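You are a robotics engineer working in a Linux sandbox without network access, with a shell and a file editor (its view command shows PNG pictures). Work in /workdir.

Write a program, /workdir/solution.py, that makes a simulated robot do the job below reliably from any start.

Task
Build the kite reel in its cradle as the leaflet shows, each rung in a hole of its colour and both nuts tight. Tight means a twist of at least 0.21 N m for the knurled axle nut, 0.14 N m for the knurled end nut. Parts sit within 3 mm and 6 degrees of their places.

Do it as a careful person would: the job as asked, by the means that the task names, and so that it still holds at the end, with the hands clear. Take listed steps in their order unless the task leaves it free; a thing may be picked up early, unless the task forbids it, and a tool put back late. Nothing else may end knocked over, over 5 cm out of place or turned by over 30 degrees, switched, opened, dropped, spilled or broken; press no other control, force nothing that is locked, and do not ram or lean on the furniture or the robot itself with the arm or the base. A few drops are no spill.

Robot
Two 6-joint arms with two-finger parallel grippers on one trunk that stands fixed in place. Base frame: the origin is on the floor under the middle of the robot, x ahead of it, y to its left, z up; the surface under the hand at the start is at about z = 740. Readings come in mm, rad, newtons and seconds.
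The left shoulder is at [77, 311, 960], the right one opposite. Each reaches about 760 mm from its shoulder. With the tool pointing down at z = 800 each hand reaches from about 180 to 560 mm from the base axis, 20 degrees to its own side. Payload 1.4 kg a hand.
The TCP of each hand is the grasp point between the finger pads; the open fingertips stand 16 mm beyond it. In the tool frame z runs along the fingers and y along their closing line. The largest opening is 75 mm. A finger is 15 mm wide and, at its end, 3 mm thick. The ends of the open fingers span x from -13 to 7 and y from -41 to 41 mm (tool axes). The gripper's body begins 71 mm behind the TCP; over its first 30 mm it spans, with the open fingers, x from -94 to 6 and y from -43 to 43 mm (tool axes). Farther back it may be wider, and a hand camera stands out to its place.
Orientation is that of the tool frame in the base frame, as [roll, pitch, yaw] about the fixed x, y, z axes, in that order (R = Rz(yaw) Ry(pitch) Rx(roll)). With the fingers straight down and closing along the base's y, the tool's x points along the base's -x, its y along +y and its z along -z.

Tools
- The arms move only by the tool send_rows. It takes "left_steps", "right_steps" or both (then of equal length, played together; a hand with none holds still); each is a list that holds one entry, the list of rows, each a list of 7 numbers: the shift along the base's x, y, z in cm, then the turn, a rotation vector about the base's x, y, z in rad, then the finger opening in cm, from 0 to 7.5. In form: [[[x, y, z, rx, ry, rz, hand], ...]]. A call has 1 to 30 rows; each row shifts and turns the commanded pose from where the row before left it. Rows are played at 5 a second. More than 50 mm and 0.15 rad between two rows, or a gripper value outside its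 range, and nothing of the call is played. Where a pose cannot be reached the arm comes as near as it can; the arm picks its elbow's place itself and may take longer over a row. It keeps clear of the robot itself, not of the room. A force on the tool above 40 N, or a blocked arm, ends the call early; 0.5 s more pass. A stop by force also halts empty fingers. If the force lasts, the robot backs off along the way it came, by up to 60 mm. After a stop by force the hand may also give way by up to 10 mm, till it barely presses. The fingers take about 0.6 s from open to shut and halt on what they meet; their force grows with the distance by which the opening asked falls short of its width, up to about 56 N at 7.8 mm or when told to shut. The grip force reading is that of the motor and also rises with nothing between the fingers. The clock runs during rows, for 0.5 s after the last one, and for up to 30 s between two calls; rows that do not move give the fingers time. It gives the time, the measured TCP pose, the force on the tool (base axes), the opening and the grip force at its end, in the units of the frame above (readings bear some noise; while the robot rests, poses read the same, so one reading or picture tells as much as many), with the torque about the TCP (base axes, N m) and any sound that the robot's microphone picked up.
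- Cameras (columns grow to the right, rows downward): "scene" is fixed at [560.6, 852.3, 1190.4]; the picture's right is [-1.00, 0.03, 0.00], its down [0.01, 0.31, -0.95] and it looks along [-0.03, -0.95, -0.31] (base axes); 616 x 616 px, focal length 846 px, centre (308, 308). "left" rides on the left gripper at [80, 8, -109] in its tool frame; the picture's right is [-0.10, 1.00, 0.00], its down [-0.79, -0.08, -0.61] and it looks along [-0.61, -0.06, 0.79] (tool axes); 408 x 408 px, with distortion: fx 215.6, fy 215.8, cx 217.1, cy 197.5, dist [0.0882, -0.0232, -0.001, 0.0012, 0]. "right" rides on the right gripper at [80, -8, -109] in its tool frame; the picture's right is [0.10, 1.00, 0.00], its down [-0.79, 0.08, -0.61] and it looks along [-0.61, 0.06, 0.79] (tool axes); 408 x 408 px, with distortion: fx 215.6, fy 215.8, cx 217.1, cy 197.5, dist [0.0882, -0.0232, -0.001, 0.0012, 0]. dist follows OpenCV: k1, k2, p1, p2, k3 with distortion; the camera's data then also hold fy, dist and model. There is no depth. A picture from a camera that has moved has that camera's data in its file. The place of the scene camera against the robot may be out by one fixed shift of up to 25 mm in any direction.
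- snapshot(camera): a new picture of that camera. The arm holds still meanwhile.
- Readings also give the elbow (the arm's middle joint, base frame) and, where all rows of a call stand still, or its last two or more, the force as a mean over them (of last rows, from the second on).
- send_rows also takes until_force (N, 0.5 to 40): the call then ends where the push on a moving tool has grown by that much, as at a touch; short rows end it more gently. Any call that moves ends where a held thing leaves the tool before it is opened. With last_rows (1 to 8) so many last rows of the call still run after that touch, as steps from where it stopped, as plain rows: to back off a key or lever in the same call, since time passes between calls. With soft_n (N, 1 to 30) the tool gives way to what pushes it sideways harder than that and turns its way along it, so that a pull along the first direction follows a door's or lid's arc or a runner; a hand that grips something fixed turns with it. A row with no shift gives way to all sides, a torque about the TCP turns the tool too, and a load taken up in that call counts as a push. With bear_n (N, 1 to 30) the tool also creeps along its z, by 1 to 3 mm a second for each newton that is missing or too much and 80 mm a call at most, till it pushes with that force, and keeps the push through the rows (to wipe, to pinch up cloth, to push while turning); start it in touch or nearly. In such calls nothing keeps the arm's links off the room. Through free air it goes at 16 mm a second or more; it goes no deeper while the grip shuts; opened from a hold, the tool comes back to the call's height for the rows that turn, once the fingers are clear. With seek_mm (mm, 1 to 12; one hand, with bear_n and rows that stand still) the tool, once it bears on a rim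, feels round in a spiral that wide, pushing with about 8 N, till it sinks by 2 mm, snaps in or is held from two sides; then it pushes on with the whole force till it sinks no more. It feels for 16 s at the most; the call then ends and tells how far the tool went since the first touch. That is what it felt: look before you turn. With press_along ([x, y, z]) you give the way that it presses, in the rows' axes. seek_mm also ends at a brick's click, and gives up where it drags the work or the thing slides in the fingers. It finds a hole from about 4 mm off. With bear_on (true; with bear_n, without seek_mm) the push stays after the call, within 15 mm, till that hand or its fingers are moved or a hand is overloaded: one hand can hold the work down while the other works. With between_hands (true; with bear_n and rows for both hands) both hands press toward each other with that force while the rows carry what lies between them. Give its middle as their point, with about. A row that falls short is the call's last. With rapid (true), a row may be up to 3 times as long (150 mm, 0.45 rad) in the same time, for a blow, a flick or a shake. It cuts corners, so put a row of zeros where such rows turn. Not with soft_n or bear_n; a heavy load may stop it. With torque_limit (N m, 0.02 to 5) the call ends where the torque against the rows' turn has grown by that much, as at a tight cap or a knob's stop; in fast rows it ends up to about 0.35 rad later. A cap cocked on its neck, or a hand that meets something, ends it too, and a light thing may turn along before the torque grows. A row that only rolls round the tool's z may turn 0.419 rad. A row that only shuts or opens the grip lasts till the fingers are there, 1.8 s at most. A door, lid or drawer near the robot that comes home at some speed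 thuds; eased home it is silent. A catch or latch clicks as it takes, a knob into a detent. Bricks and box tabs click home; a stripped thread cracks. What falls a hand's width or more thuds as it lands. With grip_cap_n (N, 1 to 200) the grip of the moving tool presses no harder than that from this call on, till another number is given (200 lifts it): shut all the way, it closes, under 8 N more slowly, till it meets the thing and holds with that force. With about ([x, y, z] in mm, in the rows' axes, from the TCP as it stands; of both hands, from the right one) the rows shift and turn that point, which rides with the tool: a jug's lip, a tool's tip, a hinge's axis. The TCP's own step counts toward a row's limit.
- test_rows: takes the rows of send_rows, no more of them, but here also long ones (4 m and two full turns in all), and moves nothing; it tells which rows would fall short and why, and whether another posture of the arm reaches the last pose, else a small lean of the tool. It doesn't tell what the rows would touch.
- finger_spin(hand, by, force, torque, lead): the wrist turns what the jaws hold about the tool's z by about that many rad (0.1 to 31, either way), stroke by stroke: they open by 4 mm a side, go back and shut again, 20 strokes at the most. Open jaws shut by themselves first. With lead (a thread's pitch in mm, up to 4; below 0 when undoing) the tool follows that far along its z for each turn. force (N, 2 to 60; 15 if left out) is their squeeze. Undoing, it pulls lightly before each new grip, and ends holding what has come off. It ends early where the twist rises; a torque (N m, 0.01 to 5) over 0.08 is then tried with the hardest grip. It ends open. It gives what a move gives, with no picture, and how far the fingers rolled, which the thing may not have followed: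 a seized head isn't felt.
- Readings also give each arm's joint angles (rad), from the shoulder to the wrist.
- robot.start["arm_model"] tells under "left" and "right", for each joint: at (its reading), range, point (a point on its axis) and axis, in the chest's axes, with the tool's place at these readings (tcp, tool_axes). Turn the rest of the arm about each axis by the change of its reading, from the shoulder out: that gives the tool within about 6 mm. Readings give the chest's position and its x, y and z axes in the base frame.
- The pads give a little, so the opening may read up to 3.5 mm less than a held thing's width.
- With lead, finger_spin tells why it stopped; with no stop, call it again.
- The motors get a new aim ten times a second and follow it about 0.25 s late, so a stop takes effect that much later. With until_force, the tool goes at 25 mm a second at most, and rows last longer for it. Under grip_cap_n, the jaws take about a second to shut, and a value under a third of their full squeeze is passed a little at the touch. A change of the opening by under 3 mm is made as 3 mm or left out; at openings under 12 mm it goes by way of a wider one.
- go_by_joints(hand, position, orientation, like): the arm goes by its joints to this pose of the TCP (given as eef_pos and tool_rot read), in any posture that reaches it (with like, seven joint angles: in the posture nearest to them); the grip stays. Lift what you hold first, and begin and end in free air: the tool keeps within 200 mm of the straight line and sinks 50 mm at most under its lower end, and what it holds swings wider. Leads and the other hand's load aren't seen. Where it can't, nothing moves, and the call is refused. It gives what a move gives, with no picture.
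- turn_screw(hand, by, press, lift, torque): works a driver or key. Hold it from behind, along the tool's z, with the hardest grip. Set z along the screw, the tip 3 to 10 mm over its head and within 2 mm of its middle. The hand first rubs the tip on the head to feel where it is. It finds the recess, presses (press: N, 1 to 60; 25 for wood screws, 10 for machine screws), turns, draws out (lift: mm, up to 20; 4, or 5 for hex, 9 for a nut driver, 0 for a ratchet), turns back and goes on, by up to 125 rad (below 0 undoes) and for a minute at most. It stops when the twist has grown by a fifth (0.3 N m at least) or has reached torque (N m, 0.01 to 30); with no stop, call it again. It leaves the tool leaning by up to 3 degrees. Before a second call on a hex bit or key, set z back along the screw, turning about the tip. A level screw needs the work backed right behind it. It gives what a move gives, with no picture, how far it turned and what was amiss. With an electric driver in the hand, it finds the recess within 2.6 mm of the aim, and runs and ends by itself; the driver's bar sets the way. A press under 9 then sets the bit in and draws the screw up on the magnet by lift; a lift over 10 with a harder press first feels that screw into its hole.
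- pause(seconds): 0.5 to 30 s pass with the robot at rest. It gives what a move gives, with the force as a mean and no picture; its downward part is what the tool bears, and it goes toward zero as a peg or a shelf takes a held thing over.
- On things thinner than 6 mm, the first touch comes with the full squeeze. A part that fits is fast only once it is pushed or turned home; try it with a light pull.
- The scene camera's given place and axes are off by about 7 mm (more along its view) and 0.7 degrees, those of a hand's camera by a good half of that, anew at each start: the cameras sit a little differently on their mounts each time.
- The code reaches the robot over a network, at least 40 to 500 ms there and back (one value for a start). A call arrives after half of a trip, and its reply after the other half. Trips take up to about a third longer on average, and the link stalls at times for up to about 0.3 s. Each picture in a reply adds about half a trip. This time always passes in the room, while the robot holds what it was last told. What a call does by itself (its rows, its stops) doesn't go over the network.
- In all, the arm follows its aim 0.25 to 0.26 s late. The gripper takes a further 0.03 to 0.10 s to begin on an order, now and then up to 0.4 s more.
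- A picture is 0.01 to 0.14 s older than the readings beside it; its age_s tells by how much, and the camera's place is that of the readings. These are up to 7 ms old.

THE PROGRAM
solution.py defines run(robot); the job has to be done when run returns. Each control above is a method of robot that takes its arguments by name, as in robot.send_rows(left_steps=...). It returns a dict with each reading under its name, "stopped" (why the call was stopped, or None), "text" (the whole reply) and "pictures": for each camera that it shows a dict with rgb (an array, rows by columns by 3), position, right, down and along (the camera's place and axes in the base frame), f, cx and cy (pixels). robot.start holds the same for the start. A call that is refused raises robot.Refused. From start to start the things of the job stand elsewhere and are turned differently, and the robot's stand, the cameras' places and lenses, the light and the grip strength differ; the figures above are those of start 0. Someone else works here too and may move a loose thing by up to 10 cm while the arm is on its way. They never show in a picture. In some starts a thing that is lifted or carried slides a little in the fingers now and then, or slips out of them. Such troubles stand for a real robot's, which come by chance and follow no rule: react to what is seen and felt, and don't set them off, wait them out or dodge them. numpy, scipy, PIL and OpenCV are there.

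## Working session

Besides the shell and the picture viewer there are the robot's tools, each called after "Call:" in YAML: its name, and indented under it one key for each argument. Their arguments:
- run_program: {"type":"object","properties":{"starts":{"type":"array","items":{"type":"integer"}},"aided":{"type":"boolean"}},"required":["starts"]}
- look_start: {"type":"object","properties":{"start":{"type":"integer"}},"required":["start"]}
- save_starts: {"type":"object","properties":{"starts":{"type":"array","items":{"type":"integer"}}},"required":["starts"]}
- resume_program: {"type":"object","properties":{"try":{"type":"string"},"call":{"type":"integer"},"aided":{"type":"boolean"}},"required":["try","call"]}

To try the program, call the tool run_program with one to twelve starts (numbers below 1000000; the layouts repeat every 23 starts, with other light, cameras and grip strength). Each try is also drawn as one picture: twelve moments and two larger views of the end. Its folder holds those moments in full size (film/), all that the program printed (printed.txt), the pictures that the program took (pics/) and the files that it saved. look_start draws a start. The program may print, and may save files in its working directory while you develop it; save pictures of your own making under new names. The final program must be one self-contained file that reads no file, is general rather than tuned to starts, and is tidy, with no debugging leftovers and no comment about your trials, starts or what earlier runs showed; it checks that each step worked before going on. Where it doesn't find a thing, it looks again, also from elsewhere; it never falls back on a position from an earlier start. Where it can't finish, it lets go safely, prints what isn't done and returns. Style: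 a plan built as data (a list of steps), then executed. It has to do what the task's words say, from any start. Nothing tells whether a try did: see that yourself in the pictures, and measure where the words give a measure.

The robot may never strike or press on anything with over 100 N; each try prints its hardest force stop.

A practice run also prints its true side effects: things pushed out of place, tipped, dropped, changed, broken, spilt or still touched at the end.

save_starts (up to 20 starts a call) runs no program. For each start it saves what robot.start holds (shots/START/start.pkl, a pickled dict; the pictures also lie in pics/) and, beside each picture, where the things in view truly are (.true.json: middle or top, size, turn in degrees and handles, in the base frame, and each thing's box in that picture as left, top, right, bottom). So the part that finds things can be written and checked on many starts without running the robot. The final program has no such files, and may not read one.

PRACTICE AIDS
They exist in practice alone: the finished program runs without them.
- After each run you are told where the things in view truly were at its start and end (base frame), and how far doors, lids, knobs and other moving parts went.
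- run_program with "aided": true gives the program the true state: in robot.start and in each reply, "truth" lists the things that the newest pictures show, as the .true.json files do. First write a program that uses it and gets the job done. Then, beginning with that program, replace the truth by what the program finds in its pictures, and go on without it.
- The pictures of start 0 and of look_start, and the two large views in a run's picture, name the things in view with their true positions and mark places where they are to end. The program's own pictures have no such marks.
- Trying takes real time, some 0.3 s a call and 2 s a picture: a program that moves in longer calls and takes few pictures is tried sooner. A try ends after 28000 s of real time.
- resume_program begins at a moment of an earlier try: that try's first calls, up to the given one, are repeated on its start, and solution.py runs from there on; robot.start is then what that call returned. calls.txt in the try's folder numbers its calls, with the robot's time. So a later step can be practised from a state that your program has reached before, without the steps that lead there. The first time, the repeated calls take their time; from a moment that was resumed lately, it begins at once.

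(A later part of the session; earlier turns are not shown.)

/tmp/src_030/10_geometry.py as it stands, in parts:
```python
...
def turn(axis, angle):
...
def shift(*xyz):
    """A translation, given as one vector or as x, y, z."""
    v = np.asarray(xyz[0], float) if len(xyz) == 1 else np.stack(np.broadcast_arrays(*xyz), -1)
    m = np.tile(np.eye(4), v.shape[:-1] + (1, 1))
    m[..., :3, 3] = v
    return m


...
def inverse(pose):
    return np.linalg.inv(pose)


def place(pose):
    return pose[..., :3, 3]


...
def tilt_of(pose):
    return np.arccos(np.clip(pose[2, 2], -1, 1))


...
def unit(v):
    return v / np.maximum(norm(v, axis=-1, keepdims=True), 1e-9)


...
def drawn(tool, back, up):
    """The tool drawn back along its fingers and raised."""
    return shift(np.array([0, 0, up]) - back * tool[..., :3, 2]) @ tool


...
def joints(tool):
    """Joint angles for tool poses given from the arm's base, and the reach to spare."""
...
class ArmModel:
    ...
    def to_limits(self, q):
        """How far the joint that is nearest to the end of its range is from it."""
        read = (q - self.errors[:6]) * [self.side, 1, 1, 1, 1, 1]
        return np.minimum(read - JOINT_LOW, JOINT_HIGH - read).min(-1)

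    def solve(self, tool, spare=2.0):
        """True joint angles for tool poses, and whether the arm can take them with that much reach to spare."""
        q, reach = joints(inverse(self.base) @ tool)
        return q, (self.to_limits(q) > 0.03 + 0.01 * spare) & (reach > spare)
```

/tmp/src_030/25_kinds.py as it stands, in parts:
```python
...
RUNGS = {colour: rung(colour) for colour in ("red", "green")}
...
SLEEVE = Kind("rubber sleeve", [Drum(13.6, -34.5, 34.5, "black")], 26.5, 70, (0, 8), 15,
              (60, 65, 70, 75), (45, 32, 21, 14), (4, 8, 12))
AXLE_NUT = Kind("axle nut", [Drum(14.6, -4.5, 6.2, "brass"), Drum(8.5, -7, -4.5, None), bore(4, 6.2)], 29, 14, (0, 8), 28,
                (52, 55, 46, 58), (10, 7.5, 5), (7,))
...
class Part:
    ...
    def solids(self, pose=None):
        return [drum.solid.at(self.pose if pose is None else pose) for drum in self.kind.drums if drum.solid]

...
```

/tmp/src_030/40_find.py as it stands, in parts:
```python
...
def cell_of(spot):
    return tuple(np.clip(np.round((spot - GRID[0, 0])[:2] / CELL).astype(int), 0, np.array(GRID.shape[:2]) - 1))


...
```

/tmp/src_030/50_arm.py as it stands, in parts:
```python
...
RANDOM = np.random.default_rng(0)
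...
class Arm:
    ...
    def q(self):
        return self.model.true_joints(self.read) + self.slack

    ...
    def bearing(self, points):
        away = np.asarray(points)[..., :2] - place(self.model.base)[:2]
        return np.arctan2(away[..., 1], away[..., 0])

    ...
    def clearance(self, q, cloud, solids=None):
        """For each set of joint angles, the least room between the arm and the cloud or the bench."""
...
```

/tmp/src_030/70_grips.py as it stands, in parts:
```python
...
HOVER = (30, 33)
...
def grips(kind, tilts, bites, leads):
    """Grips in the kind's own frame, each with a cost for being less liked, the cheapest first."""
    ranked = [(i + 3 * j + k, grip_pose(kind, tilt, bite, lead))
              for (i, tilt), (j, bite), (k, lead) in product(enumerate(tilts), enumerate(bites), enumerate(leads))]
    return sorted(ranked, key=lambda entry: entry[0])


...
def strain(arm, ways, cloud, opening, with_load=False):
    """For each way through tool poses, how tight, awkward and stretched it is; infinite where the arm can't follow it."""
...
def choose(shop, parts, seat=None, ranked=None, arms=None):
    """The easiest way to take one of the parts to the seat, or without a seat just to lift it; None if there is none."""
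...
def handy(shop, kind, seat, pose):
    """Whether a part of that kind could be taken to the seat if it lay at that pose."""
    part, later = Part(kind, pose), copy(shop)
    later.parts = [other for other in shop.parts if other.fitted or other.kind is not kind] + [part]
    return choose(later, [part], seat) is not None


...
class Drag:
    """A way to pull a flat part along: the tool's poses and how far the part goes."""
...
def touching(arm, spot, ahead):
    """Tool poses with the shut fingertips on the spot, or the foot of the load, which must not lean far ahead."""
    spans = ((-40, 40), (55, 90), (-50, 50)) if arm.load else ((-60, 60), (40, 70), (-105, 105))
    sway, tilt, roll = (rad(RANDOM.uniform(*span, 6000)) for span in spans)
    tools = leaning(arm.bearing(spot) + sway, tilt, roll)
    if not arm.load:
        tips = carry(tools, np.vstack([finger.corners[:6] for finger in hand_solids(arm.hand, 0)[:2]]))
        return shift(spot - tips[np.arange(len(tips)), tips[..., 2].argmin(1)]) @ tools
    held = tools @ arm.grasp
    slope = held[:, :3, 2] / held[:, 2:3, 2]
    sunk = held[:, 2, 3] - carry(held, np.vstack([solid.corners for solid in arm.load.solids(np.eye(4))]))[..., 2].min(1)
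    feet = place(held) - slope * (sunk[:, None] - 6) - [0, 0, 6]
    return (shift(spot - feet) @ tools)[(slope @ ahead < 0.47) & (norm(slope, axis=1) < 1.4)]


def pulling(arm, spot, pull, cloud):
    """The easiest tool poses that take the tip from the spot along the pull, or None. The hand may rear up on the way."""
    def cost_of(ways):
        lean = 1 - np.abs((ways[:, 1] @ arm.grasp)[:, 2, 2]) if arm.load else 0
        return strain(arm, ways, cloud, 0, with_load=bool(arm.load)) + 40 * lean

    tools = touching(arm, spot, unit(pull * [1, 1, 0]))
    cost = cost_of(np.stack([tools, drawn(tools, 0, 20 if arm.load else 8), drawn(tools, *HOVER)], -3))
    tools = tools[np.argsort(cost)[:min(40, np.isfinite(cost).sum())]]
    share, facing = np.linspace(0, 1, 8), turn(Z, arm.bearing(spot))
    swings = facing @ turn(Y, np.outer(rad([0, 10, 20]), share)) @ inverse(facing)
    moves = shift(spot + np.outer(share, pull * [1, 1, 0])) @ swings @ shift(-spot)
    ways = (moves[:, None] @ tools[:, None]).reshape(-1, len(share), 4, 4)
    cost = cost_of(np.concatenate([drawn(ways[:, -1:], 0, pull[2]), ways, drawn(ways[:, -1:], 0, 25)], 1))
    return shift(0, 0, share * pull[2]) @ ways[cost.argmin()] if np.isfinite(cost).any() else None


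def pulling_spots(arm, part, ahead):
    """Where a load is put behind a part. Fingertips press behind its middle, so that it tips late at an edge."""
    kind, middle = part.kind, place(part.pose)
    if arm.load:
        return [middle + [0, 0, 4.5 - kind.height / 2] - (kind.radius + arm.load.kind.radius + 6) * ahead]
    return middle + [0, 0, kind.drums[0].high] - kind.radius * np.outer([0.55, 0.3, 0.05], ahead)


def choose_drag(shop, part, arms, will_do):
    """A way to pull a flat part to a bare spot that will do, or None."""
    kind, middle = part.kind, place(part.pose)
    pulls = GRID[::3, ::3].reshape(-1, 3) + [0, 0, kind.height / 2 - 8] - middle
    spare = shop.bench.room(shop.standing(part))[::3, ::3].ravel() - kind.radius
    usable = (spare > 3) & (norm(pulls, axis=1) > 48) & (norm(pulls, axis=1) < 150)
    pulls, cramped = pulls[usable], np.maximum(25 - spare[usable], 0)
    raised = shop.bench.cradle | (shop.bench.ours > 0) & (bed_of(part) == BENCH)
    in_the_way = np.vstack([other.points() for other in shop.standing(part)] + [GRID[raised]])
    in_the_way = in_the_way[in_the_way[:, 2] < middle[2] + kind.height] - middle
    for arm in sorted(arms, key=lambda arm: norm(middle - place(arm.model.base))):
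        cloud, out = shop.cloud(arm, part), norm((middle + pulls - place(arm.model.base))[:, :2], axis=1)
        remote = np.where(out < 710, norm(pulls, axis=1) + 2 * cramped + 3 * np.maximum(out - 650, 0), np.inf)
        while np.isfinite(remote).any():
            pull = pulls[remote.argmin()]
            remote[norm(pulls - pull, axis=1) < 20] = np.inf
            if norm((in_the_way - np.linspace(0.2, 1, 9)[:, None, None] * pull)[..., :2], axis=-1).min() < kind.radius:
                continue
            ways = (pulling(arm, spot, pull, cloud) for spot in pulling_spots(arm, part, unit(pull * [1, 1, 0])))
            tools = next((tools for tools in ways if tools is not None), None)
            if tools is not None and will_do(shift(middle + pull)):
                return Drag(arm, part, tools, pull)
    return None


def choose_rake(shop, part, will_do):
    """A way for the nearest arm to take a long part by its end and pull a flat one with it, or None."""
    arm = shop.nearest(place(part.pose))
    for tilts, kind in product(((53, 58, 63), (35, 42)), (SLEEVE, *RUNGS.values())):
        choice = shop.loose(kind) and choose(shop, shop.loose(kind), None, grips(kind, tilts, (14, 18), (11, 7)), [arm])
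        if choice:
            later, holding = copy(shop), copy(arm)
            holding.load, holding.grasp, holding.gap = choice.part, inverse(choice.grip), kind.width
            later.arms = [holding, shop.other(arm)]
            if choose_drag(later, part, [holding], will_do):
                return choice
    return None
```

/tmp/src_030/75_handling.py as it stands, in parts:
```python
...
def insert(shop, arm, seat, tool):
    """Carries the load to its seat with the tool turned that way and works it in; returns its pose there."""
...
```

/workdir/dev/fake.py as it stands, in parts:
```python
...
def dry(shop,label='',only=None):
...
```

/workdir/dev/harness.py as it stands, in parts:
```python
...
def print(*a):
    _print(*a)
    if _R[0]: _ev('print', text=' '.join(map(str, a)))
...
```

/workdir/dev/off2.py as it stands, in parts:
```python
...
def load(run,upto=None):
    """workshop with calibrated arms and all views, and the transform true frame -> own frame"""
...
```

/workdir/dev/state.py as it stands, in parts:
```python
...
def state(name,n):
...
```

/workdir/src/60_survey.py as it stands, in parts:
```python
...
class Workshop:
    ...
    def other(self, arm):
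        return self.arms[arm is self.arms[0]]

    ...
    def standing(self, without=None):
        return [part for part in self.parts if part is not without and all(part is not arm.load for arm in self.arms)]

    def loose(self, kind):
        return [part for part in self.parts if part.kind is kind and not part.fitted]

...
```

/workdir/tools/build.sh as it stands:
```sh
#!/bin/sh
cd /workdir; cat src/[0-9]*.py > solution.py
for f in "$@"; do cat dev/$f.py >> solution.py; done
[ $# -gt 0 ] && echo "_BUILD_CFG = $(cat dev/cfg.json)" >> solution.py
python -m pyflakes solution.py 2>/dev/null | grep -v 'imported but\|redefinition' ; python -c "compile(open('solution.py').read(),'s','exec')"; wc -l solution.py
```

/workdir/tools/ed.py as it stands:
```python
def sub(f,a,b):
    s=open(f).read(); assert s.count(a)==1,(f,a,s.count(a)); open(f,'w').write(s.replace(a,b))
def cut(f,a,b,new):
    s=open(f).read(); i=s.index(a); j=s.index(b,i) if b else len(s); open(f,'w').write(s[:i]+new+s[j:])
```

```bash
cd /workdir && python - <<'E'
import sys; sys.path.insert(0,'tools')
from ed import *
f='src/70_grips.py'
cut(f,'def pulling(arm, spot, pull, cloud):','def pulling_spots','''def pulling_cost(arm, ways, cloud):
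    lean = 1 - np.abs((ways[:, 1] @ arm.grasp)[:, 2, 2]) if arm.load else 0
    return strain(arm, ways, cloud, 0, with_load=bool(arm.load)) + 40 * lean


def footholds(arm, spot, ahead, cloud):
    """The easiest tool poses from which to pull ahead with the tip on the spot."""
    tools = touching(arm, spot, ahead)
    cost = pulling_cost(arm, np.stack([tools, drawn(tools, 0, 20 if arm.load else 8), drawn(tools, *HOVER)], -3), cloud)
    return tools[np.argsort(cost)[:min(40, np.isfinite(cost).sum())]]


def pulling(arm, tools, spot, pull, cloud):
    """The easiest way from one of the tool poses that takes the tip along the pull, or None. The hand may rear up on the way."""
    share, facing = np.linspace(0, 1, 8), turn(Z, arm.bearing(spot))
    swings = facing @ turn(Y, np.outer(rad([0, 10, 20]), share)) @ inverse(facing)
    moves = shift(spot + np.outer(share, pull * [1, 1, 0])) @ swings @ shift(-spot)
    ways = (moves[:, None] @ tools[:, None]).reshape(-1, len(share), 4, 4)
    cost = pulling_cost(arm, np.concatenate([drawn(ways[:, -1:], 0, pull[2]), ways, drawn(ways[:, -1:], 0, 25)], 1), cloud)
    return shift(0, 0, share * pull[2]) @ ways[cost.argmin()] if np.isfinite(cost).any() else None


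''')
sub(f,'''            ways = (pulling(arm, spot, pull, cloud) for spot in pulling_spots(arm, part, unit(pull * [1, 1, 0])))
            tools = next((tools for tools in ways if tools is not None), None)
            if tools is not None and will_do(shift(middle + pull)):
                return Drag(arm, part, tools, pull)
''','''            ahead, tools, reached = unit(pull * [1, 1, 0]), None, False
            for spot in pulling_spots(arm, part, ahead):
                if tools is None and len(starts := footholds(arm, spot, ahead, cloud)):
                    tools, reached = pulling(arm, starts, spot, pull, cloud), True
            if not reached:
                remote[unit(pulls * [1, 1, 0]) @ ahead > np.cos(rad(4))] = np.inf
            elif tools is not None and will_do(shift(middle + pull)):
                return Drag(arm, part, tools, pull)
''')
sub(f,'''    spans = ((-40, 40), (55, 90), (-50, 50)) if arm.load else ((-60, 60), (40, 70), (-105, 105))
    sway, tilt, roll = (rad(RANDOM.uniform(*span, 6000)) for span in spans)''','''    spans = ((-40, 40), (55, 85), (-40, 40)) if arm.load else ((-60, 60), (40, 70), (-105, 105))
    sway, tilt, roll = (rad(RANDOM.uniform(*span, 12000 if arm.load else 6000)) for span in spans)''')
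sub(f,'product(((53, 58, 63), (35, 42)), (SLEEVE, *RUNGS.values()))','product(((53, 58, 63), (42, 35)), (SLEEVE, *RUNGS.values()))')
E
cat tools/ed.py; sh tools/build.sh harness; export OMP_NUM_THREADS=1 OPENBLAS_NUM_THREADS=1; (SLIP=0 timeout 400 python dev/fake.py '[-1,11]' 17,-10 17,2 > /tmp/o1.txt 2>&1 &) ; SLIP=0 timeout 400 python dev/fake.py '[-1,11]' 17,-5 17,10; cat /tmp/o1.txt
```

```text
def sub(f,a,b):
    s=open(f).read(); assert s.count(a)==1,(f,a,s.count(a)); open(f,'w').write(s.replace(a,b))
def cut(f,a,b,new):
    s=open(f).read(); i=s.index(a); j=s.index(b,i) if b else len(s); open(f,'w').write(s[:i]+new+s[j:])
2363 solution.py
   relay rubber sleeve right [622.  26. 775.] [622.  26. 775.]
17,-5 -1:12 11:!no arm can bring the axle nut to its place total 27 s 12 calls 2 pics cpu 199
   drag axle nut right [ -24. -123.    0.] [-13.  23.  53.] ('rubber sleeve', array([21., 11.]), array([ 0.2,  1.4,  0.5, -0.1, -0.6, -0.5]))
   relay rubber sleeve right [622.  26. 775.] [622.  26. 775.]
17,10 -1:19 11:23 total 108 s 42 calls 9 pics cpu 84
   drag axle nut right [ -12. -123.    0.] [-22.  14.  50.] ('rubber sleeve', array([28., 28.]), array([ 0.2,  1.5,  0.2,  0.1, -0.6, -0.4]))
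   relay rubber sleeve right [622.  26. 775.] [622.  26. 775.]
17,-10 -1:20 11:23 total 111 s 43 calls 9 pics cpu 119
   drag axle nut right [ -36. -135.    0.] [-13.  24.  53.] ('rubber sleeve', array([23., 13.]), array([ 0.2,  1.4,  0.4, -0.1, -0.6, -0.5]))
   relay rubber sleeve right [622.  26. 775.] [622.  26. 775.]
17,2 -1:19 11:23 total 107 s 42 calls 9 pics cpu 64
```

```bash
cd /workdir && echo '{"until":0}' > dev/cfg.json && sh tools/build.sh harness
```

```text
2363 solution.py
```

Call:
run_program:
  starts: [155,178,201,224,247,270]
  aided: true

```text
start 155: the program ran to its end; ended at 142 s after 65 calls; force stops 0; side effects: none; picture: runs/031_start155/film.png
truly, at the start (base frame, mm): red rung middle [503.0, 191.0, 782.0], turned -101.0 degrees; green rung middle [495.0, 150.0, 782.0], turned -101.0 degrees; red rung middle [480.0, 67.0, 782.0], turned -101.0 degrees; green rung middle [535.0, 100.0, 782.0], turned -101.0 degrees; red rung middle [543.0, 141.0, 782.0], turned -101.0 degrees; green rung middle [488.0, 109.0, 782.0], turned -101.0 degrees; red rung middle [527.0, 59.0, 782.0], turned -101.0 degrees; green rung middle [550.0, 182.0, 782.0], turned -101.0 degrees; top cheek middle [704.0, -313.0, 752.0], turned 164.0 degrees; hub tube middle [625.0, 91.0, 765.0], turned -101.0 degrees; steel washer middle [509.0, -265.0, 757.0], turned -100.0 degrees; finger guard middle [751.0, 50.0, 757.0], turned -65.0 degrees; rubber sleeve middle [622.0, 26.0, 775.0], turned -11.0 degrees; nylon washer middle [492.0, -364.0, 757.0], turned -100.0 degrees; knurled axle nut middle [764.0, -73.0, 747.0], turned -103.0 degrees; knurled end nut middle [466.0, -179.0, 749.0], turned -16.0 degrees
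truly, at the end (base frame, mm): red rung middle [503.0, 191.0, 782.0], turned -101.0 degrees; green rung middle [495.0, 150.0, 782.0], turned -101.0 degrees; red rung middle [480.0, 67.0, 782.0], turned -101.0 degrees; green rung middle [535.0, 100.0, 782.0], turned -101.0 degrees; red rung middle [543.0, 141.0, 782.0], turned -101.0 degrees; green rung middle [488.0, 109.0, 782.0], turned -101.0 degrees; red rung middle [527.0, 59.0, 782.0], turned -101.0 degrees; green rung middle [550.0, 182.0, 782.0], turned -101.0 degrees; top cheek middle [704.0, -313.0, 752.0], turned 164.0 degrees; hub tube middle [625.0, 91.0, 765.0], turned -101.0 degrees; steel washer middle [509.0, -265.0, 757.0], turned -100.0 degrees; finger guard middle [751.0, 50.0, 757.0], turned -65.0 degrees; rubber sleeve middle [622.0, 26.0, 775.0], turned -11.0 degrees; nylon washer middle [492.0, -364.0, 757.0], turned -100.0 degrees; knurled axle nut middle [764.0, -73.0, 747.0], turned -103.0 degrees; knurled end nut middle [466.0, -179.0, 749.0], turned -16.0 degrees
Stopped: . Not done: fit the hub tube; fit the red rung in hole 6; fit the green rung in hole 7; fit the green rung in hole 5; fit the red rung in hole 0; fit the red rung in hole 4; fit the green rung in hole 1; fit the green rung in hole 3; fit the red rung in hole 2; fit the top cheek; fit the steel washer; fit the axle nut; tighten the axle nut; fit the finger guard; fit the rubber sleeve; fit the nylon washer; fit the end nut; tighten the end nut.
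calls 65 cpu 126 last step 0

start 178: the program ran to its end; ended at 135 s after 67 calls; force stops 0; side effects: none; picture: runs/031_start178/film.png
truly, at the start (base frame, mm): red rung middle [503.0, 191.0, 782.0], turned -101.0 degrees; green rung middle [495.0, 150.0, 782.0], turned -101.0 degrees; red rung middle [480.0, 67.0, 782.0], turned -101.0 degrees; green rung middle [535.0, 100.0, 782.0], turned -101.0 degrees; red rung middle [543.0, 141.0, 782.0], turned -101.0 degrees; green rung middle [488.0, 109.0, 782.0], turned -101.0 degrees; red rung middle [527.0, 59.0, 782.0], turned -101.0 degrees; green rung middle [550.0, 182.0, 782.0], turned -101.0 degrees; top cheek middle [704.0, -313.0, 752.0], turned 164.0 degrees; hub tube middle [625.0, 91.0, 765.0], turned -101.0 degrees; steel washer middle [509.0, -265.0, 757.0], turned -100.0 degrees; finger guard middle [751.0, 50.0, 757.0], turned -65.0 degrees; rubber sleeve middle [622.0, 26.0, 775.0], turned -11.0 degrees; nylon washer middle [492.0, -364.0, 757.0], turned -100.0 degrees; knurled axle nut middle [764.0, -73.0, 747.0], turned -103.0 degrees; knurled end nut middle [466.0, -179.0, 749.0], turned -16.0 degrees
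truly, at the end (base frame, mm): red rung middle [503.0, 191.0, 782.0], turned -101.0 degrees; green rung middle [495.0, 150.0, 782.0], turned -101.0 degrees; red rung middle [480.0, 67.0, 782.0], turned -101.0 degrees; green rung middle [535.0, 100.0, 782.0], turned -101.0 degrees; red rung middle [543.0, 141.0, 782.0], turned -101.0 degrees; green rung middle [488.0, 109.0, 782.0], turned -101.0 degrees; red rung middle [527.0, 59.0, 782.0], turned -101.0 degrees; green rung middle [550.0, 182.0, 782.0], turned -101.0 degrees; top cheek middle [704.0, -313.0, 752.0], turned 164.0 degrees; hub tube middle [625.0, 91.0, 765.0], turned -101.0 degrees; steel washer middle [509.0, -265.0, 757.0], turned -100.0 degrees; finger guard middle [751.0, 50.0, 757.0], turned -65.0 degrees; rubber sleeve middle [622.0, 26.0, 775.0], turned -11.0 degrees; nylon washer middle [492.0, -364.0, 757.0], turned -100.0 degrees; knurled axle nut middle [764.0, -73.0, 747.0], turned -103.0 degrees; knurled end nut middle [466.0, -179.0, 749.0], turned -16.0 degrees
Stopped: . Not done: fit the hub tube; fit the red rung in hole 6; fit the green rung in hole 7; fit the green rung in hole 5; fit the red rung in hole 0; fit the red rung in hole 4; fit the green rung in hole 1; fit the green rung in hole 3; fit the red rung in hole 2; fit the top cheek; fit the steel washer; fit the axle nut; tighten the axle nut; fit the finger guard; fit the rubber sleeve; fit the nylon washer; fit the end nut; tighten the end nut.
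calls 67 cpu 125 last step 0

start 201: the program ran to its end; ended at 134 s after 67 calls; force stops 0; side effects: none; picture: runs/031_start201/film.png
truly, at the start (base frame, mm): red rung middle [503.0, 191.0, 782.0], turned -101.0 degrees; green rung middle [495.0, 150.0, 782.0], turned -101.0 degrees; red rung middle [480.0, 67.0, 782.0], turned -101.0 degrees; green rung middle [535.0, 100.0, 782.0], turned -101.0 degrees; red rung middle [543.0, 141.0, 782.0], turned -101.0 degrees; green rung middle [488.0, 109.0, 782.0], turned -101.0 degrees; red rung middle [527.0, 59.0, 782.0], turned -101.0 degrees; green rung middle [550.0, 182.0, 782.0], turned -101.0 degrees; top cheek middle [704.0, -313.0, 752.0], turned 164.0 degrees; hub tube middle [625.0, 91.0, 765.0], turned -101.0 degrees; steel washer middle [509.0, -265.0, 757.0], turned -100.0 degrees; finger guard middle [751.0, 50.0, 757.0], turned -65.0 degrees; rubber sleeve middle [622.0, 26.0, 775.0], turned -11.0 degrees; nylon washer middle [492.0, -364.0, 757.0], turned -100.0 degrees; knurled axle nut middle [764.0, -73.0, 747.0], turned -103.0 degrees; knurled end nut middle [466.0, -179.0, 749.0], turned -16.0 degrees
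truly, at the end (base frame, mm): red rung middle [503.0, 191.0, 782.0], turned -101.0 degrees; green rung middle [495.0, 150.0, 782.0], turned -101.0 degrees; red rung middle [480.0, 67.0, 782.0], turned -101.0 degrees; green rung middle [535.0, 100.0, 782.0], turned -101.0 degrees; red rung middle [543.0, 141.0, 782.0], turned -101.0 degrees; green rung middle [488.0, 109.0, 782.0], turned -101.0 degrees; red rung middle [527.0, 59.0, 782.0], turned -101.0 degrees; green rung middle [550.0, 182.0, 782.0], turned -101.0 degrees; top cheek middle [704.0, -313.0, 752.0], turned 164.0 degrees; hub tube middle [625.0, 91.0, 765.0], turned -101.0 degrees; steel washer middle [509.0, -265.0, 757.0], turned -100.0 degrees; finger guard middle [751.0, 50.0, 757.0], turned -65.0 degrees; rubber sleeve middle [622.0, 26.0, 775.0], turned -11.0 degrees; nylon washer middle [492.0, -364.0, 757.0], turned -100.0 degrees; knurled axle nut middle [764.0, -73.0, 747.0], turned -103.0 degrees; knurled end nut middle [466.0, -179.0, 749.0], turned -16.0 degrees
Stopped: . Not done: fit the hub tube; fit the red rung in hole 6; fit the green rung in hole 7; fit the green rung in hole 5; fit the red rung in hole 0; fit the red rung in hole 4; fit the green rung in hole 1; fit the green rung in hole 3; fit the red rung in hole 2; fit the top cheek; fit the steel washer; fit the axle nut; tighten the axle nut; fit the finger guard; fit the rubber sleeve; fit the nylon washer; fit the end nut; tighten the end nut.
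calls 67 cpu 141 last step 0

start 224: the program ran to its end; ended at 124 s after 67 calls; force stops 0; side effects: none; picture: runs/031_start224/film.png
truly, at the start (base frame, mm): red rung middle [503.0, 191.0, 782.0], turned -101.0 degrees; green rung middle [495.0, 150.0, 782.0], turned -101.0 degrees; red rung middle [480.0, 67.0, 782.0], turned -101.0 degrees; green rung middle [535.0, 100.0, 782.0], turned -101.0 degrees; red rung middle [543.0, 141.0, 782.0], turned -101.0 degrees; green rung middle [488.0, 109.0, 782.0], turned -101.0 degrees; red rung middle [527.0, 59.0, 782.0], turned -101.0 degrees; green rung middle [550.0, 182.0, 782.0], turned -101.0 degrees; top cheek middle [704.0, -313.0, 752.0], turned 164.0 degrees; hub tube middle [625.0, 91.0, 765.0], turned -101.0 degrees; steel washer middle [509.0, -265.0, 757.0], turned -100.0 degrees; finger guard middle [751.0, 50.0, 757.0], turned -65.0 degrees; rubber sleeve middle [622.0, 26.0, 775.0], turned -11.0 degrees; nylon washer middle [492.0, -364.0, 757.0], turned -100.0 degrees; knurled axle nut middle [764.0, -73.0, 747.0], turned -103.0 degrees; knurled end nut middle [466.0, -179.0, 749.0], turned -16.0 degrees
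truly, at the end (base frame, mm): red rung middle [503.0, 191.0, 782.0], turned -101.0 degrees; green rung middle [495.0, 150.0, 782.0], turned -101.0 degrees; red rung middle [480.0, 67.0, 782.0], turned -101.0 degrees; green rung middle [535.0, 100.0, 782.0], turned -101.0 degrees; red rung middle [543.0, 141.0, 782.0], turned -101.0 degrees; green rung middle [488.0, 109.0, 782.0], turned -101.0 degrees; red rung middle [527.0, 59.0, 782.0], turned -101.0 degrees; green rung middle [550.0, 182.0, 782.0], turned -101.0 degrees; top cheek middle [704.0, -313.0, 752.0], turned 164.0 degrees; hub tube middle [625.0, 91.0, 765.0], turned -101.0 degrees; steel washer middle [509.0, -265.0, 757.0], turned -100.0 degrees; finger guard middle [751.0, 50.0, 757.0], turned -65.0 degrees; rubber sleeve middle [622.0, 26.0, 775.0], turned -11.0 degrees; nylon washer middle [492.0, -364.0, 757.0], turned -100.0 degrees; knurled axle nut middle [764.0, -73.0, 747.0], turned -103.0 degrees; knurled end nut middle [466.0, -179.0, 749.0], turned -16.0 degrees
Stopped: . Not done: fit the hub tube; fit the red rung in hole 4; fit the green rung in hole 5; fit the green rung in hole 3; fit the red rung in hole 6; fit the red rung in hole 2; fit the green rung in hole 7; fit the green rung in hole 1; fit the red rung in hole 0; fit the top cheek; fit the steel washer; fit the axle nut; tighten the axle nut; fit the finger guard; fit the rubber sleeve; fit the nylon washer; fit the end nut; tighten the end nut.
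calls 67 cpu 136 last step 0

start 247: the program ran to its end; ended at 128 s after 71 calls; force stops 0; side effects: none; picture: runs/031_start247/film.png
truly, at the start (base frame, mm): red rung middle [503.0, 191.0, 782.0], turned -101.0 degrees; green rung middle [495.0, 150.0, 782.0], turned -101.0 degrees; red rung middle [480.0, 67.0, 782.0], turned -101.0 degrees; green rung middle [535.0, 100.0, 782.0], turned -101.0 degrees; red rung middle [543.0, 141.0, 782.0], turned -101.0 degrees; green rung middle [488.0, 109.0, 782.0], turned -101.0 degrees; red rung middle [527.0, 59.0, 782.0], turned -101.0 degrees; green rung middle [550.0, 182.0, 782.0], turned -101.0 degrees; top cheek middle [704.0, -313.0, 752.0], turned 164.0 degrees; hub tube middle [625.0, 91.0, 765.0], turned -101.0 degrees; steel washer middle [509.0, -265.0, 757.0], turned -100.0 degrees; finger guard middle [751.0, 50.0, 757.0], turned -65.0 degrees; rubber sleeve middle [622.0, 26.0, 775.0], turned -11.0 degrees; nylon washer middle [492.0, -364.0, 757.0], turned -100.0 degrees; knurled axle nut middle [764.0, -73.0, 747.0], turned -103.0 degrees; knurled end nut middle [466.0, -179.0, 749.0], turned -16.0 degrees
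truly, at the end (base frame, mm): red rung middle [503.0, 191.0, 782.0], turned -101.0 degrees; green rung middle [495.0, 150.0, 782.0], turned -101.0 degrees; red rung middle [480.0, 67.0, 782.0], turned -101.0 degrees; green rung middle [535.0, 100.0, 782.0], turned -101.0 degrees; red rung middle [543.0, 141.0, 782.0], turned -101.0 degrees; green rung middle [488.0, 109.0, 782.0], turned -101.0 degrees; red rung middle [527.0, 59.0, 782.0], turned -101.0 degrees; green rung middle [550.0, 182.0, 782.0], turned -101.0 degrees; top cheek middle [704.0, -313.0, 752.0], turned 164.0 degrees; hub tube middle [625.0, 91.0, 765.0], turned -101.0 degrees; steel washer middle [509.0, -265.0, 757.0], turned -100.0 degrees; finger guard middle [751.0, 50.0, 757.0], turned -65.0 degrees; rubber sleeve middle [622.0, 26.0, 775.0], turned -11.0 degrees; nylon washer middle [492.0, -364.0, 757.0], turned -100.0 degrees; knurled axle nut middle [764.0, -73.0, 747.0], turned -103.0 degrees; knurled end nut middle [466.0, -179.0, 749.0], turned -16.0 degrees
Stopped: . Not done: fit the hub tube; fit the red rung in hole 4; fit the green rung in hole 5; fit the green rung in hole 3; fit the red rung in hole 6; fit the red rung in hole 2; fit the green rung in hole 7; fit the green rung in hole 1; fit the red rung in hole 0; fit the top cheek; fit the steel washer; fit the axle nut; tighten the axle nut; fit the finger guard; fit the rubber sleeve; fit the nylon washer; fit the end nut; tighten the end nut.
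calls 71 cpu 116 last step 0

start 270: the program ran to its end; ended at 121 s after 65 calls; force stops 0; side effects: none; picture: runs/031_start270/film.png
truly, at the start (base frame, mm): red rung middle [503.0, 191.0, 782.0], turned -101.0 degrees; green rung middle [495.0, 150.0, 782.0], turned -101.0 degrees; red rung middle [480.0, 67.0, 782.0], turned -101.0 degrees; green rung middle [535.0, 100.0, 782.0], turned -101.0 degrees; red rung middle [543.0, 141.0, 782.0], turned -101.0 degrees; green rung middle [488.0, 109.0, 782.0], turned -101.0 degrees; red rung middle [527.0, 59.0, 782.0], turned -101.0 degrees; green rung middle [550.0, 182.0, 782.0], turned -101.0 degrees; top cheek middle [704.0, -313.0, 752.0], turned 164.0 degrees; hub tube middle [625.0, 91.0, 765.0], turned -101.0 degrees; steel washer middle [509.0, -265.0, 757.0], turned -100.0 degrees; finger guard middle [751.0, 50.0, 757.0], turned -65.0 degrees; rubber sleeve middle [622.0, 26.0, 775.0], turned -11.0 degrees; nylon washer middle [492.0, -364.0, 757.0], turned -100.0 degrees; knurled axle nut middle [764.0, -73.0, 747.0], turned -103.0 degrees; knurled end nut middle [466.0, -179.0, 749.0], turned -16.0 degrees
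truly, at the end (base frame, mm): red rung middle [503.0, 191.0, 782.0], turned -101.0 degrees; green rung middle [495.0, 150.0, 782.0], turned -101.0 degrees; red rung middle [480.0, 67.0, 782.0], turned -101.0 degrees; green rung middle [535.0, 100.0, 782.0], turned -101.0 degrees; red rung middle [543.0, 141.0, 782.0], turned -101.0 degrees; green rung middle [488.0, 109.0, 782.0], turned -101.0 degrees; red rung middle [527.0, 59.0, 782.0], turned -101.0 degrees; green rung middle [550.0, 182.0, 782.0], turned -101.0 degrees; top cheek middle [704.0, -313.0, 752.0], turned 164.0 degrees; hub tube middle [625.0, 91.0, 765.0], turned -101.0 degrees; steel washer middle [509.0, -265.0, 757.0], turned -100.0 degrees; finger guard middle [751.0, 50.0, 757.0], turned -65.0 degrees; rubber sleeve middle [622.0, 26.0, 775.0], turned -11.0 degrees; nylon washer middle [492.0, -364.0, 757.0], turned -100.0 degrees; knurled axle nut middle [764.0, -73.0, 747.0], turned -103.0 degrees; knurled end nut middle [466.0, -179.0, 749.0], turned -16.0 degrees
Stopped: . Not done: fit the hub tube; fit the red rung in hole 6; fit the green rung in hole 7; fit the green rung in hole 5; fit the red rung in hole 0; fit the red rung in hole 4; fit the green rung in hole 1; fit the green rung in hole 3; fit the red rung in hole 2; fit the top cheek; fit the steel washer; fit the axle nut; tighten the axle nut; fit the finger guard; fit the rubber sleeve; fit the nylon washer; fit the end nut; tighten the end nut.
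calls 65 cpu 125 last step 0
```

```bash
cd /workdir; cat > /tmp/b9.py <<'E'
import sys; __file__='x'; exec(open('/workdir/dev/fake.py').read())
for s in (155,178,201,224,247,270):
    r,shop,st=state('031_start%d'%s,10**6); nut=shop.loose(AXLE_NUT)[0]; a=shop.arms[0]
    print(s,place(nut.pose)-place(a.model.base),'d %.0f'%norm((place(nut.pose)-place(a.model.base))[:2]),'left %.0f'%norm((place(nut.pose)-place(shop.arms[1].model.base))[:2]),np.degrees(a.model.errors[:6]).round(1))
    room=shop.bench.room(shop.standing(nut))
    print('   room',[[int(room[cell_of(place(nut.pose)+[dx,dy,0])]) for dy in (-100,-120,-140)] for dx in (0,-15,-30)],'handy',[''.join('#' if handy(shop,AXLE_NUT,None,shift(dx,dy,0)@nut.pose) else '.' for dy in (-100,-120,-140)) for dx in (0,-15,-30)])
    for kind,tilt in((SLEEVE,42),(RUNGS['red'],42)):
        ch=choose(shop,shop.loose(kind),None,grips(kind,(tilt,),(14,18),(11,7)),[a])
        if not ch: print('   no grip',kind.name); continue
        later,h=copy(shop),copy(a); h.load,h.grasp,h.gap=ch.part,inverse(ch.grip),kind.width; later.arms=[h,shop.other(a)]
        cloud=later.cloud(h,nut); out=[]
        for pull in ([0,-120,0],[-15,-120,0],[-30,-120,0]):
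            pull=np.array(pull,float); spot=pulling_spots(h,nut,unit(pull))[0]; T=touching(h,spot,unit(pull)); q,p=h.model.solve(T); c=h.clearance(q[p],cloud)
            F=footholds(h,spot,unit(pull),cloud)
            out.append('best %.1f n%d %s'%(c.max(),len(F),len(F) and pulling(h,F,spot,pull,cloud) is not None))
        print('   ',kind.name,out,flush=True)
E
python /tmp/b9.py
```

```text
Traceback (most recent call last):
  File "/tmp/b9.py", line 3, in <module>
    r,shop,st=state('031_start%d'%s,10**6); nut=shop.loose(AXLE_NUT)[0]; a=shop.arms[0]
              ~~~~~^^^^^^^^^^^^^^^^^^^^^^^
  File "<string>", line 7, in state
KeyError: 1000000
```

```bash
cd /workdir && sed -i "s/state('031_start%d'%s,10\*\*6)/state('031_start%d'%s,max(Run('031_start%d'%s).log))/" /tmp/b9.py && python /tmp/b9.py
```

```text
155 [ 719.6  221.  -213.6] d 753 left 796 [ 0.  -0.8 -0.2 -3.4  0.6 -4.4]
   room [[49, 48, 39], [40, 41, 31], [24, 25, 26]] handy ['...', '.##', '###']
    rubber sleeve ['best 4.5 n16 False', 'best 4.5 n7 False', 'best 4.5 n0 0']
    red rung ['best 4.1 n0 0', 'best 2.0 n0 0', 'best 2.7 n0 0']
178 [ 721.1  224.  -213.9] d 755 left 796 [ 0.  -0.5 -0.6 -3.2  0.6 -4. ]
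   room [[51, 48, 41], [44, 44, 35], [28, 28, 29]] handy ['...', '.##', '###']
    rubber sleeve ['best 4.5 n12 False', 'best 4.5 n4 False', 'best 4.5 n2 False']
    red rung ['best 3.0 n1 False', 'best 1.6 n0 0', 'best 1.6 n0 0']
201 [ 719.2  223.2 -212.7] d 753 left 794 [ 0.  -0.5 -0.6 -3.2  0.6 -4.5]
   room [[50, 48, 41], [40, 40, 34], [24, 24, 28]] handy ['...', '###', '###']
    rubber sleeve ['best 4.5 n11 False', 'best 4.5 n5 False', 'best 4.5 n1 False']
    red rung ['best 3.0 n0 0', 'best 1.5 n0 0', 'best 1.9 n0 0']
224 [ 719.8  223.4 -212.6] d 754 left 794 [-0.  -0.6 -0.6 -3.2  0.6 -4.2]
   room [[51, 48, 42], [40, 40, 34], [24, 24, 29]] handy ['...', '.##', '###']
    rubber sleeve ['best 4.5 n17 False', 'best 4.5 n4 False', 'best 4.5 n0 0']
    red rung ['best 3.5 n0 0', 'best 3.1 n0 0', 'best 1.0 n0 0']
247 [ 721.6  223.9 -213.6] d 756 left 796 [-0.  -0.8 -0.3 -3.3  0.6 -4.2]
   room [[51, 48, 41], [44, 44, 35], [28, 28, 29]] handy ['...', '.##', '###']
    rubber sleeve ['best 4.5 n6 False', 'best 4.5 n2 False', 'best 4.5 n1 False']
    red rung ['best 2.5 n0 0', 'best 2.0 n0 0', 'best 0.6 n0 0']
270 [ 720.4  223.2 -214.2] d 754 left 796 [ 0.  -0.6 -0.4 -3.2  0.7 -4.2]
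   room [[50, 48, 41], [40, 40, 33], [28, 28, 29]] handy ['...', '.##', '###']
    rubber sleeve ['best 4.5 n9 False', 'best 4.5 n5 False', 'best 4.5 n2 False']
    red rung ['best 3.4 n0 0', 'best 2.1 n0 0', 'best 2.2 n0 0']
```

```bash
cd /workdir; cat > /tmp/b10.py <<'E'
import sys; __file__='x'; exec(open('/workdir/dev/fake.py').read())
for s in (155,247):
    r,shop,st=state('031_start%d'%s,max(Run('031_start%d'%s).log)); nut=shop.loose(AXLE_NUT)[0]; a=shop.arms[0]
    kind,tilt=SLEEVE,42
    ch=choose(shop,shop.loose(kind),None,grips(kind,(tilt,),(14,18),(11,7)),[a])
    later,h=copy(shop),copy(a); h.load,h.grasp,h.gap=ch.part,inverse(ch.grip),kind.width; later.arms=[h,shop.other(a)]
    print(s,'grasp',place(h.grasp))
    cloud=later.cloud(h,nut)
    for pull in ([-15,-120,0],):
        pull=np.array(pull,float); spot=pulling_spots(h,nut,unit(pull))[0]; F=footholds(h,spot,unit(pull),cloud)
        share=np.linspace(0,1,8)
        for T in F[:4]:
            W=shift(np.outer(share,pull))@T; q,reach=joints(inverse(h.model.base)@W)
            print(' lean %.0f'%np.degrees(tilt_of(T@h.grasp)),'q',q[0].round(2).tolist(),'reach',reach,'lim',(100*h.model.to_limits(q)).round())
            for k,sol in enumerate(h.solids()): 
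                c=h.clearance(q,cloud,[sol])
                if c.min()<5: print('     solid',k,c)
E
python /tmp/b10.py
```

```text
155 grasp [16.5  0.  34.8]
 lean 33 q [0.47, 1.46, 0.38, -0.12, 0.63, 0.53] reach [ 9.2 18.8 28.1 36.9 45.4 53.4 61.  68.1] lim [59. 67. 72. 77. 81. 84. 87. 89.]
     solid 1 [ 5.9  4.2  3.4  3.6  3.6  5.8  9.4 14.8]
     solid 2 [  7.4  -0.5  -8.2 -11.2  -8.5  -5.8  -4.2  -0.3]
     solid 3 [ 15.2   1.5  -9.9 -15.2 -16.6 -13.1  -3.7  10.5]
     solid 4 [ 2.7 -2.4 -7.  -4.2 -2.  -2.1 -3.1 -3. ]
     solid 5 [ 9.7  1.5 -5.  -4.7 -4.5 -4.4 -5.2 -1.3]
     solid 6 [4.5 4.5 4.5 4.5 4.5 4.5 4.5 4.5]
 lean 35 q [0.49, 1.5, 0.29, -0.06, 0.72, 0.62] reach [ 5.5 15.4 24.9 34.  42.8 51.1 59.  66.5] lim [50. 64. 70. 75. 79. 83. 86. 88.]
     solid 1 [ 4.8  3.7  2.7  2.   2.2  3.5  5.  10.2]
     solid 2 [  5.6  -2.4  -8.5 -14.1 -11.4  -8.6  -4.7  -1. ]
     solid 3 [ 18.8   4.8  -7.   -9.7 -13.5 -14.4  -7.    4.1]
     solid 4 [ 4.4  0.9 -3.3 -8.5 -3.4 -3.2 -3.8 -4.1]
     solid 5 [16.5  7.2 -2.4 -5.6 -1.9 -7.4 -4.1 -6.7]
     solid 6 [4.5 4.5 4.5 4.5 4.5 4.5 4.5 4.5]
 lean 37 q [0.49, 1.5, 0.31, -0.09, 0.76, 0.67] reach [ 6.1 16.1 25.7 35.  43.9 52.3 60.3 67.9] lim [52. 63. 70. 74. 79. 82. 85. 88.]
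     solid 1 [ 2.8  0.5 -0.2 -0.7 -0.6  0.6  2.2  5.8]
     solid 2 [  4.5  -5.7 -10.9 -14.7 -14.4 -10.1  -5.9  -2.6]
     solid 3 [ 17.3   5.3  -2.   -6.3 -10.7 -12.1  -7.6   2.6]
     solid 4 [ 1.9  1.9 -5.6 -6.  -6.2 -5.4 -5.9 -5. ]
     solid 5 [14.3 11.9  1.7 -6.1 -6.8 -5.5 -4.2 -3.9]
     solid 6 [4.5 4.5 4.5 4.5 4.5 4.5 4.5 4.5]
 lean 34 q [0.49, 1.55, 0.19, -0.02, 0.71, 0.52] reach [ 2.4 12.4 21.9 31.1 40.  48.4 56.3 63.9] lim [40. 61. 68. 73. 78. 81. 85. 87.]
     solid 1 [ 7.3  5.8  4.5  3.7  4.   5.3  7.4 12.3]
     solid 2 [ 12.5   2.5  -5.4 -12.6 -10.5  -8.2  -4.7  -2.5]
     solid 3 [ 24.7  10.7  -3.2 -10.3 -13.9 -16.   -9.7   1.9]
     solid 4 [ 3.4 -5.1 -5.7 -8.3 -5.3 -4.5 -5.4 -4.4]
     solid 5 [15.4  1.8 -4.7 -4.  -3.7 -4.  -3.7 -4.9]
     solid 6 [4.5 4.5 4.5 4.5 4.5 4.5 4.5 4.5]
247 grasp [16.5 -0.  34.8]
 lean 33 q [0.48, 1.52, 0.24, -0.05, 0.65, 0.51] reach [ 3.8 13.6 23.  32.  40.6 48.8 56.6 63.9] lim [45. 62. 69. 74. 78. 82. 85. 88.]
     solid 1 [ 7.6  5.9  4.6  4.   4.5  6.3  9.3 14.2]
     solid 2 [ 10.9   2.9  -5.8 -10.8  -7.9  -6.5  -3.6  -1.8]
     solid 3 [ 20.6   6.6  -7.5 -14.1 -17.  -16.4  -7.3   6.7]
     solid 4 [ 2.5 -3.6 -7.9 -3.8 -3.4 -3.5 -3.8 -5. ]
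     solid 5 [ 9.1  1.8 -6.9 -5.6 -4.5 -4.3 -4.  -2.6]
     solid 6 [4.5 4.5 4.5 4.5 4.5 4.5 4.5 4.5]
 lean 34 q [0.47, 1.52, 0.22, 0.0, 0.67, 0.62] reach [ 3.2 13.  22.3 31.3 39.9 48.  55.7 63. ] lim [43. 63. 69. 75. 79. 82. 86. 88.]
     solid 1 [ 5.8  4.4  3.2  2.6  3.1  5.   7.4 13.7]
     solid 2 [  7.3   0.2  -6.9 -10.9  -7.6  -4.4  -2.2   1. ]
     solid 3 [ 15.6   2.1  -9.7 -15.7 -18.6 -15.2  -6.    7.9]
     solid 4 [ 9.  -0.4 -3.9 -8.9 -2.   1.  -0.2 -1.5]
     solid 5 [16.   6.3 -3.4 -5.6 -4.6 -4.4 -3.4 -6.5]
     solid 6 [4.5 4.5 4.5 4.5 4.5 4.5 4.5 4.5]
```

```bash
cd /workdir && python - <<'E'
import sys; sys.path.insert(0,'tools')
from ed import *
f='src/70_grips.py'
sub(f,'''or None. The hand may rear up on the way."""''','''or None. The hand may swing on the way."""''')
sub(f,'''    swings = facing @ turn(Y, np.outer(rad([0, 10, 20]), share)) @ inverse(facing)
''','''    sway, rear = rad([(0, 0), (0, 10), (0, 20), (9, 0), (-9, 0), (16, 0), (-16, 0)][:7 if arm.load else 3]).T
    swings = facing @ turn(Z, np.outer(sway, share)) @ turn(Y, np.outer(rear, share)) @ inverse(facing)
''')
sub(f,'''    """A way to pull a flat part to a bare spot that will do, or None."""''','''    """A way to pull a flat part to a bare spot that will do, or with a rake at least part of the way; None if there is none."""''')
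sub(f,'''    for arm in sorted(arms, key=lambda arm: norm(middle - place(arm.model.base))):
''','''    arms = sorted(arms, key=lambda arm: norm(middle - place(arm.model.base)))
    for share, arm in product((1.0, 0.36) if arms[0].load else (1.0,), arms):
''')
sub(f,'pulling(arm, starts, spot, pull, cloud), True','pulling(arm, starts, spot, share * pull, cloud), True')
sub(f,'return Drag(arm, part, tools, pull)','return Drag(arm, part, tools, share * pull)')
E
sh tools/build.sh harness
cat > /tmp/b11.py <<'E'
import sys; __file__='x'; exec(open('/workdir/dev/fake.py').read())
_cd=choose_drag
def choose_drag(*a):
    t=time.time(); w=_cd(*a); print('   choose_drag',a[2][0].load and a[2][0].load.kind.name,w and w.pull.round(),'%.0f s'%(time.time()-t),flush=True); return w
for s in sys.argv[1:]:
    r,shop,st=state('031_start'+s,max(Run('031_start'+s).log)); dry(shop,s,[-1,11])
E
export OMP_NUM_THREADS=1 OPENBLAS_NUM_THREADS=1; (timeout 500 python /tmp/b11.py 247 > /tmp/o1.txt 2>&1 &) ; timeout 500 python /tmp/b11.py 155; sleep 10; cat /tmp/o1.txt
```

```text
2365 solution.py
   choose_drag rubber sleeve None 28 s
   choose_drag red rung None 34 s
   choose_drag green rung None 36 s
   choose_drag rubber sleeve None 29 s
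   choose_drag red rung None 32 s
   choose_drag green rung None 33 s
   choose_drag None None 2 s
   choose_drag None None 7 s
   choose_drag rubber sleeve None 66 s
   choose_drag rubber sleeve None 62 s
   choose_drag None None 5 s
155 -1:0 11:!no arm can bring the axle nut to its place total 0 s 0 calls 0 pics cpu 339
   choose_drag rubber sleeve None 26 s
   choose_drag red rung None 30 s
   choose_drag green rung None 31 s
   choose_drag rubber sleeve None 23 s
   choose_drag red rung None 27 s
   choose_drag green rung None 29 s
   choose_drag None None 1 s
   choose_drag None None 13 s
   choose_drag rubber sleeve None 62 s
   choose_drag rubber sleeve None 54 s
   choose_drag None None 3 s
247 -1:0 11:!no arm can bring the axle nut to its place total 0 s 0 calls 0 pics cpu 304
```

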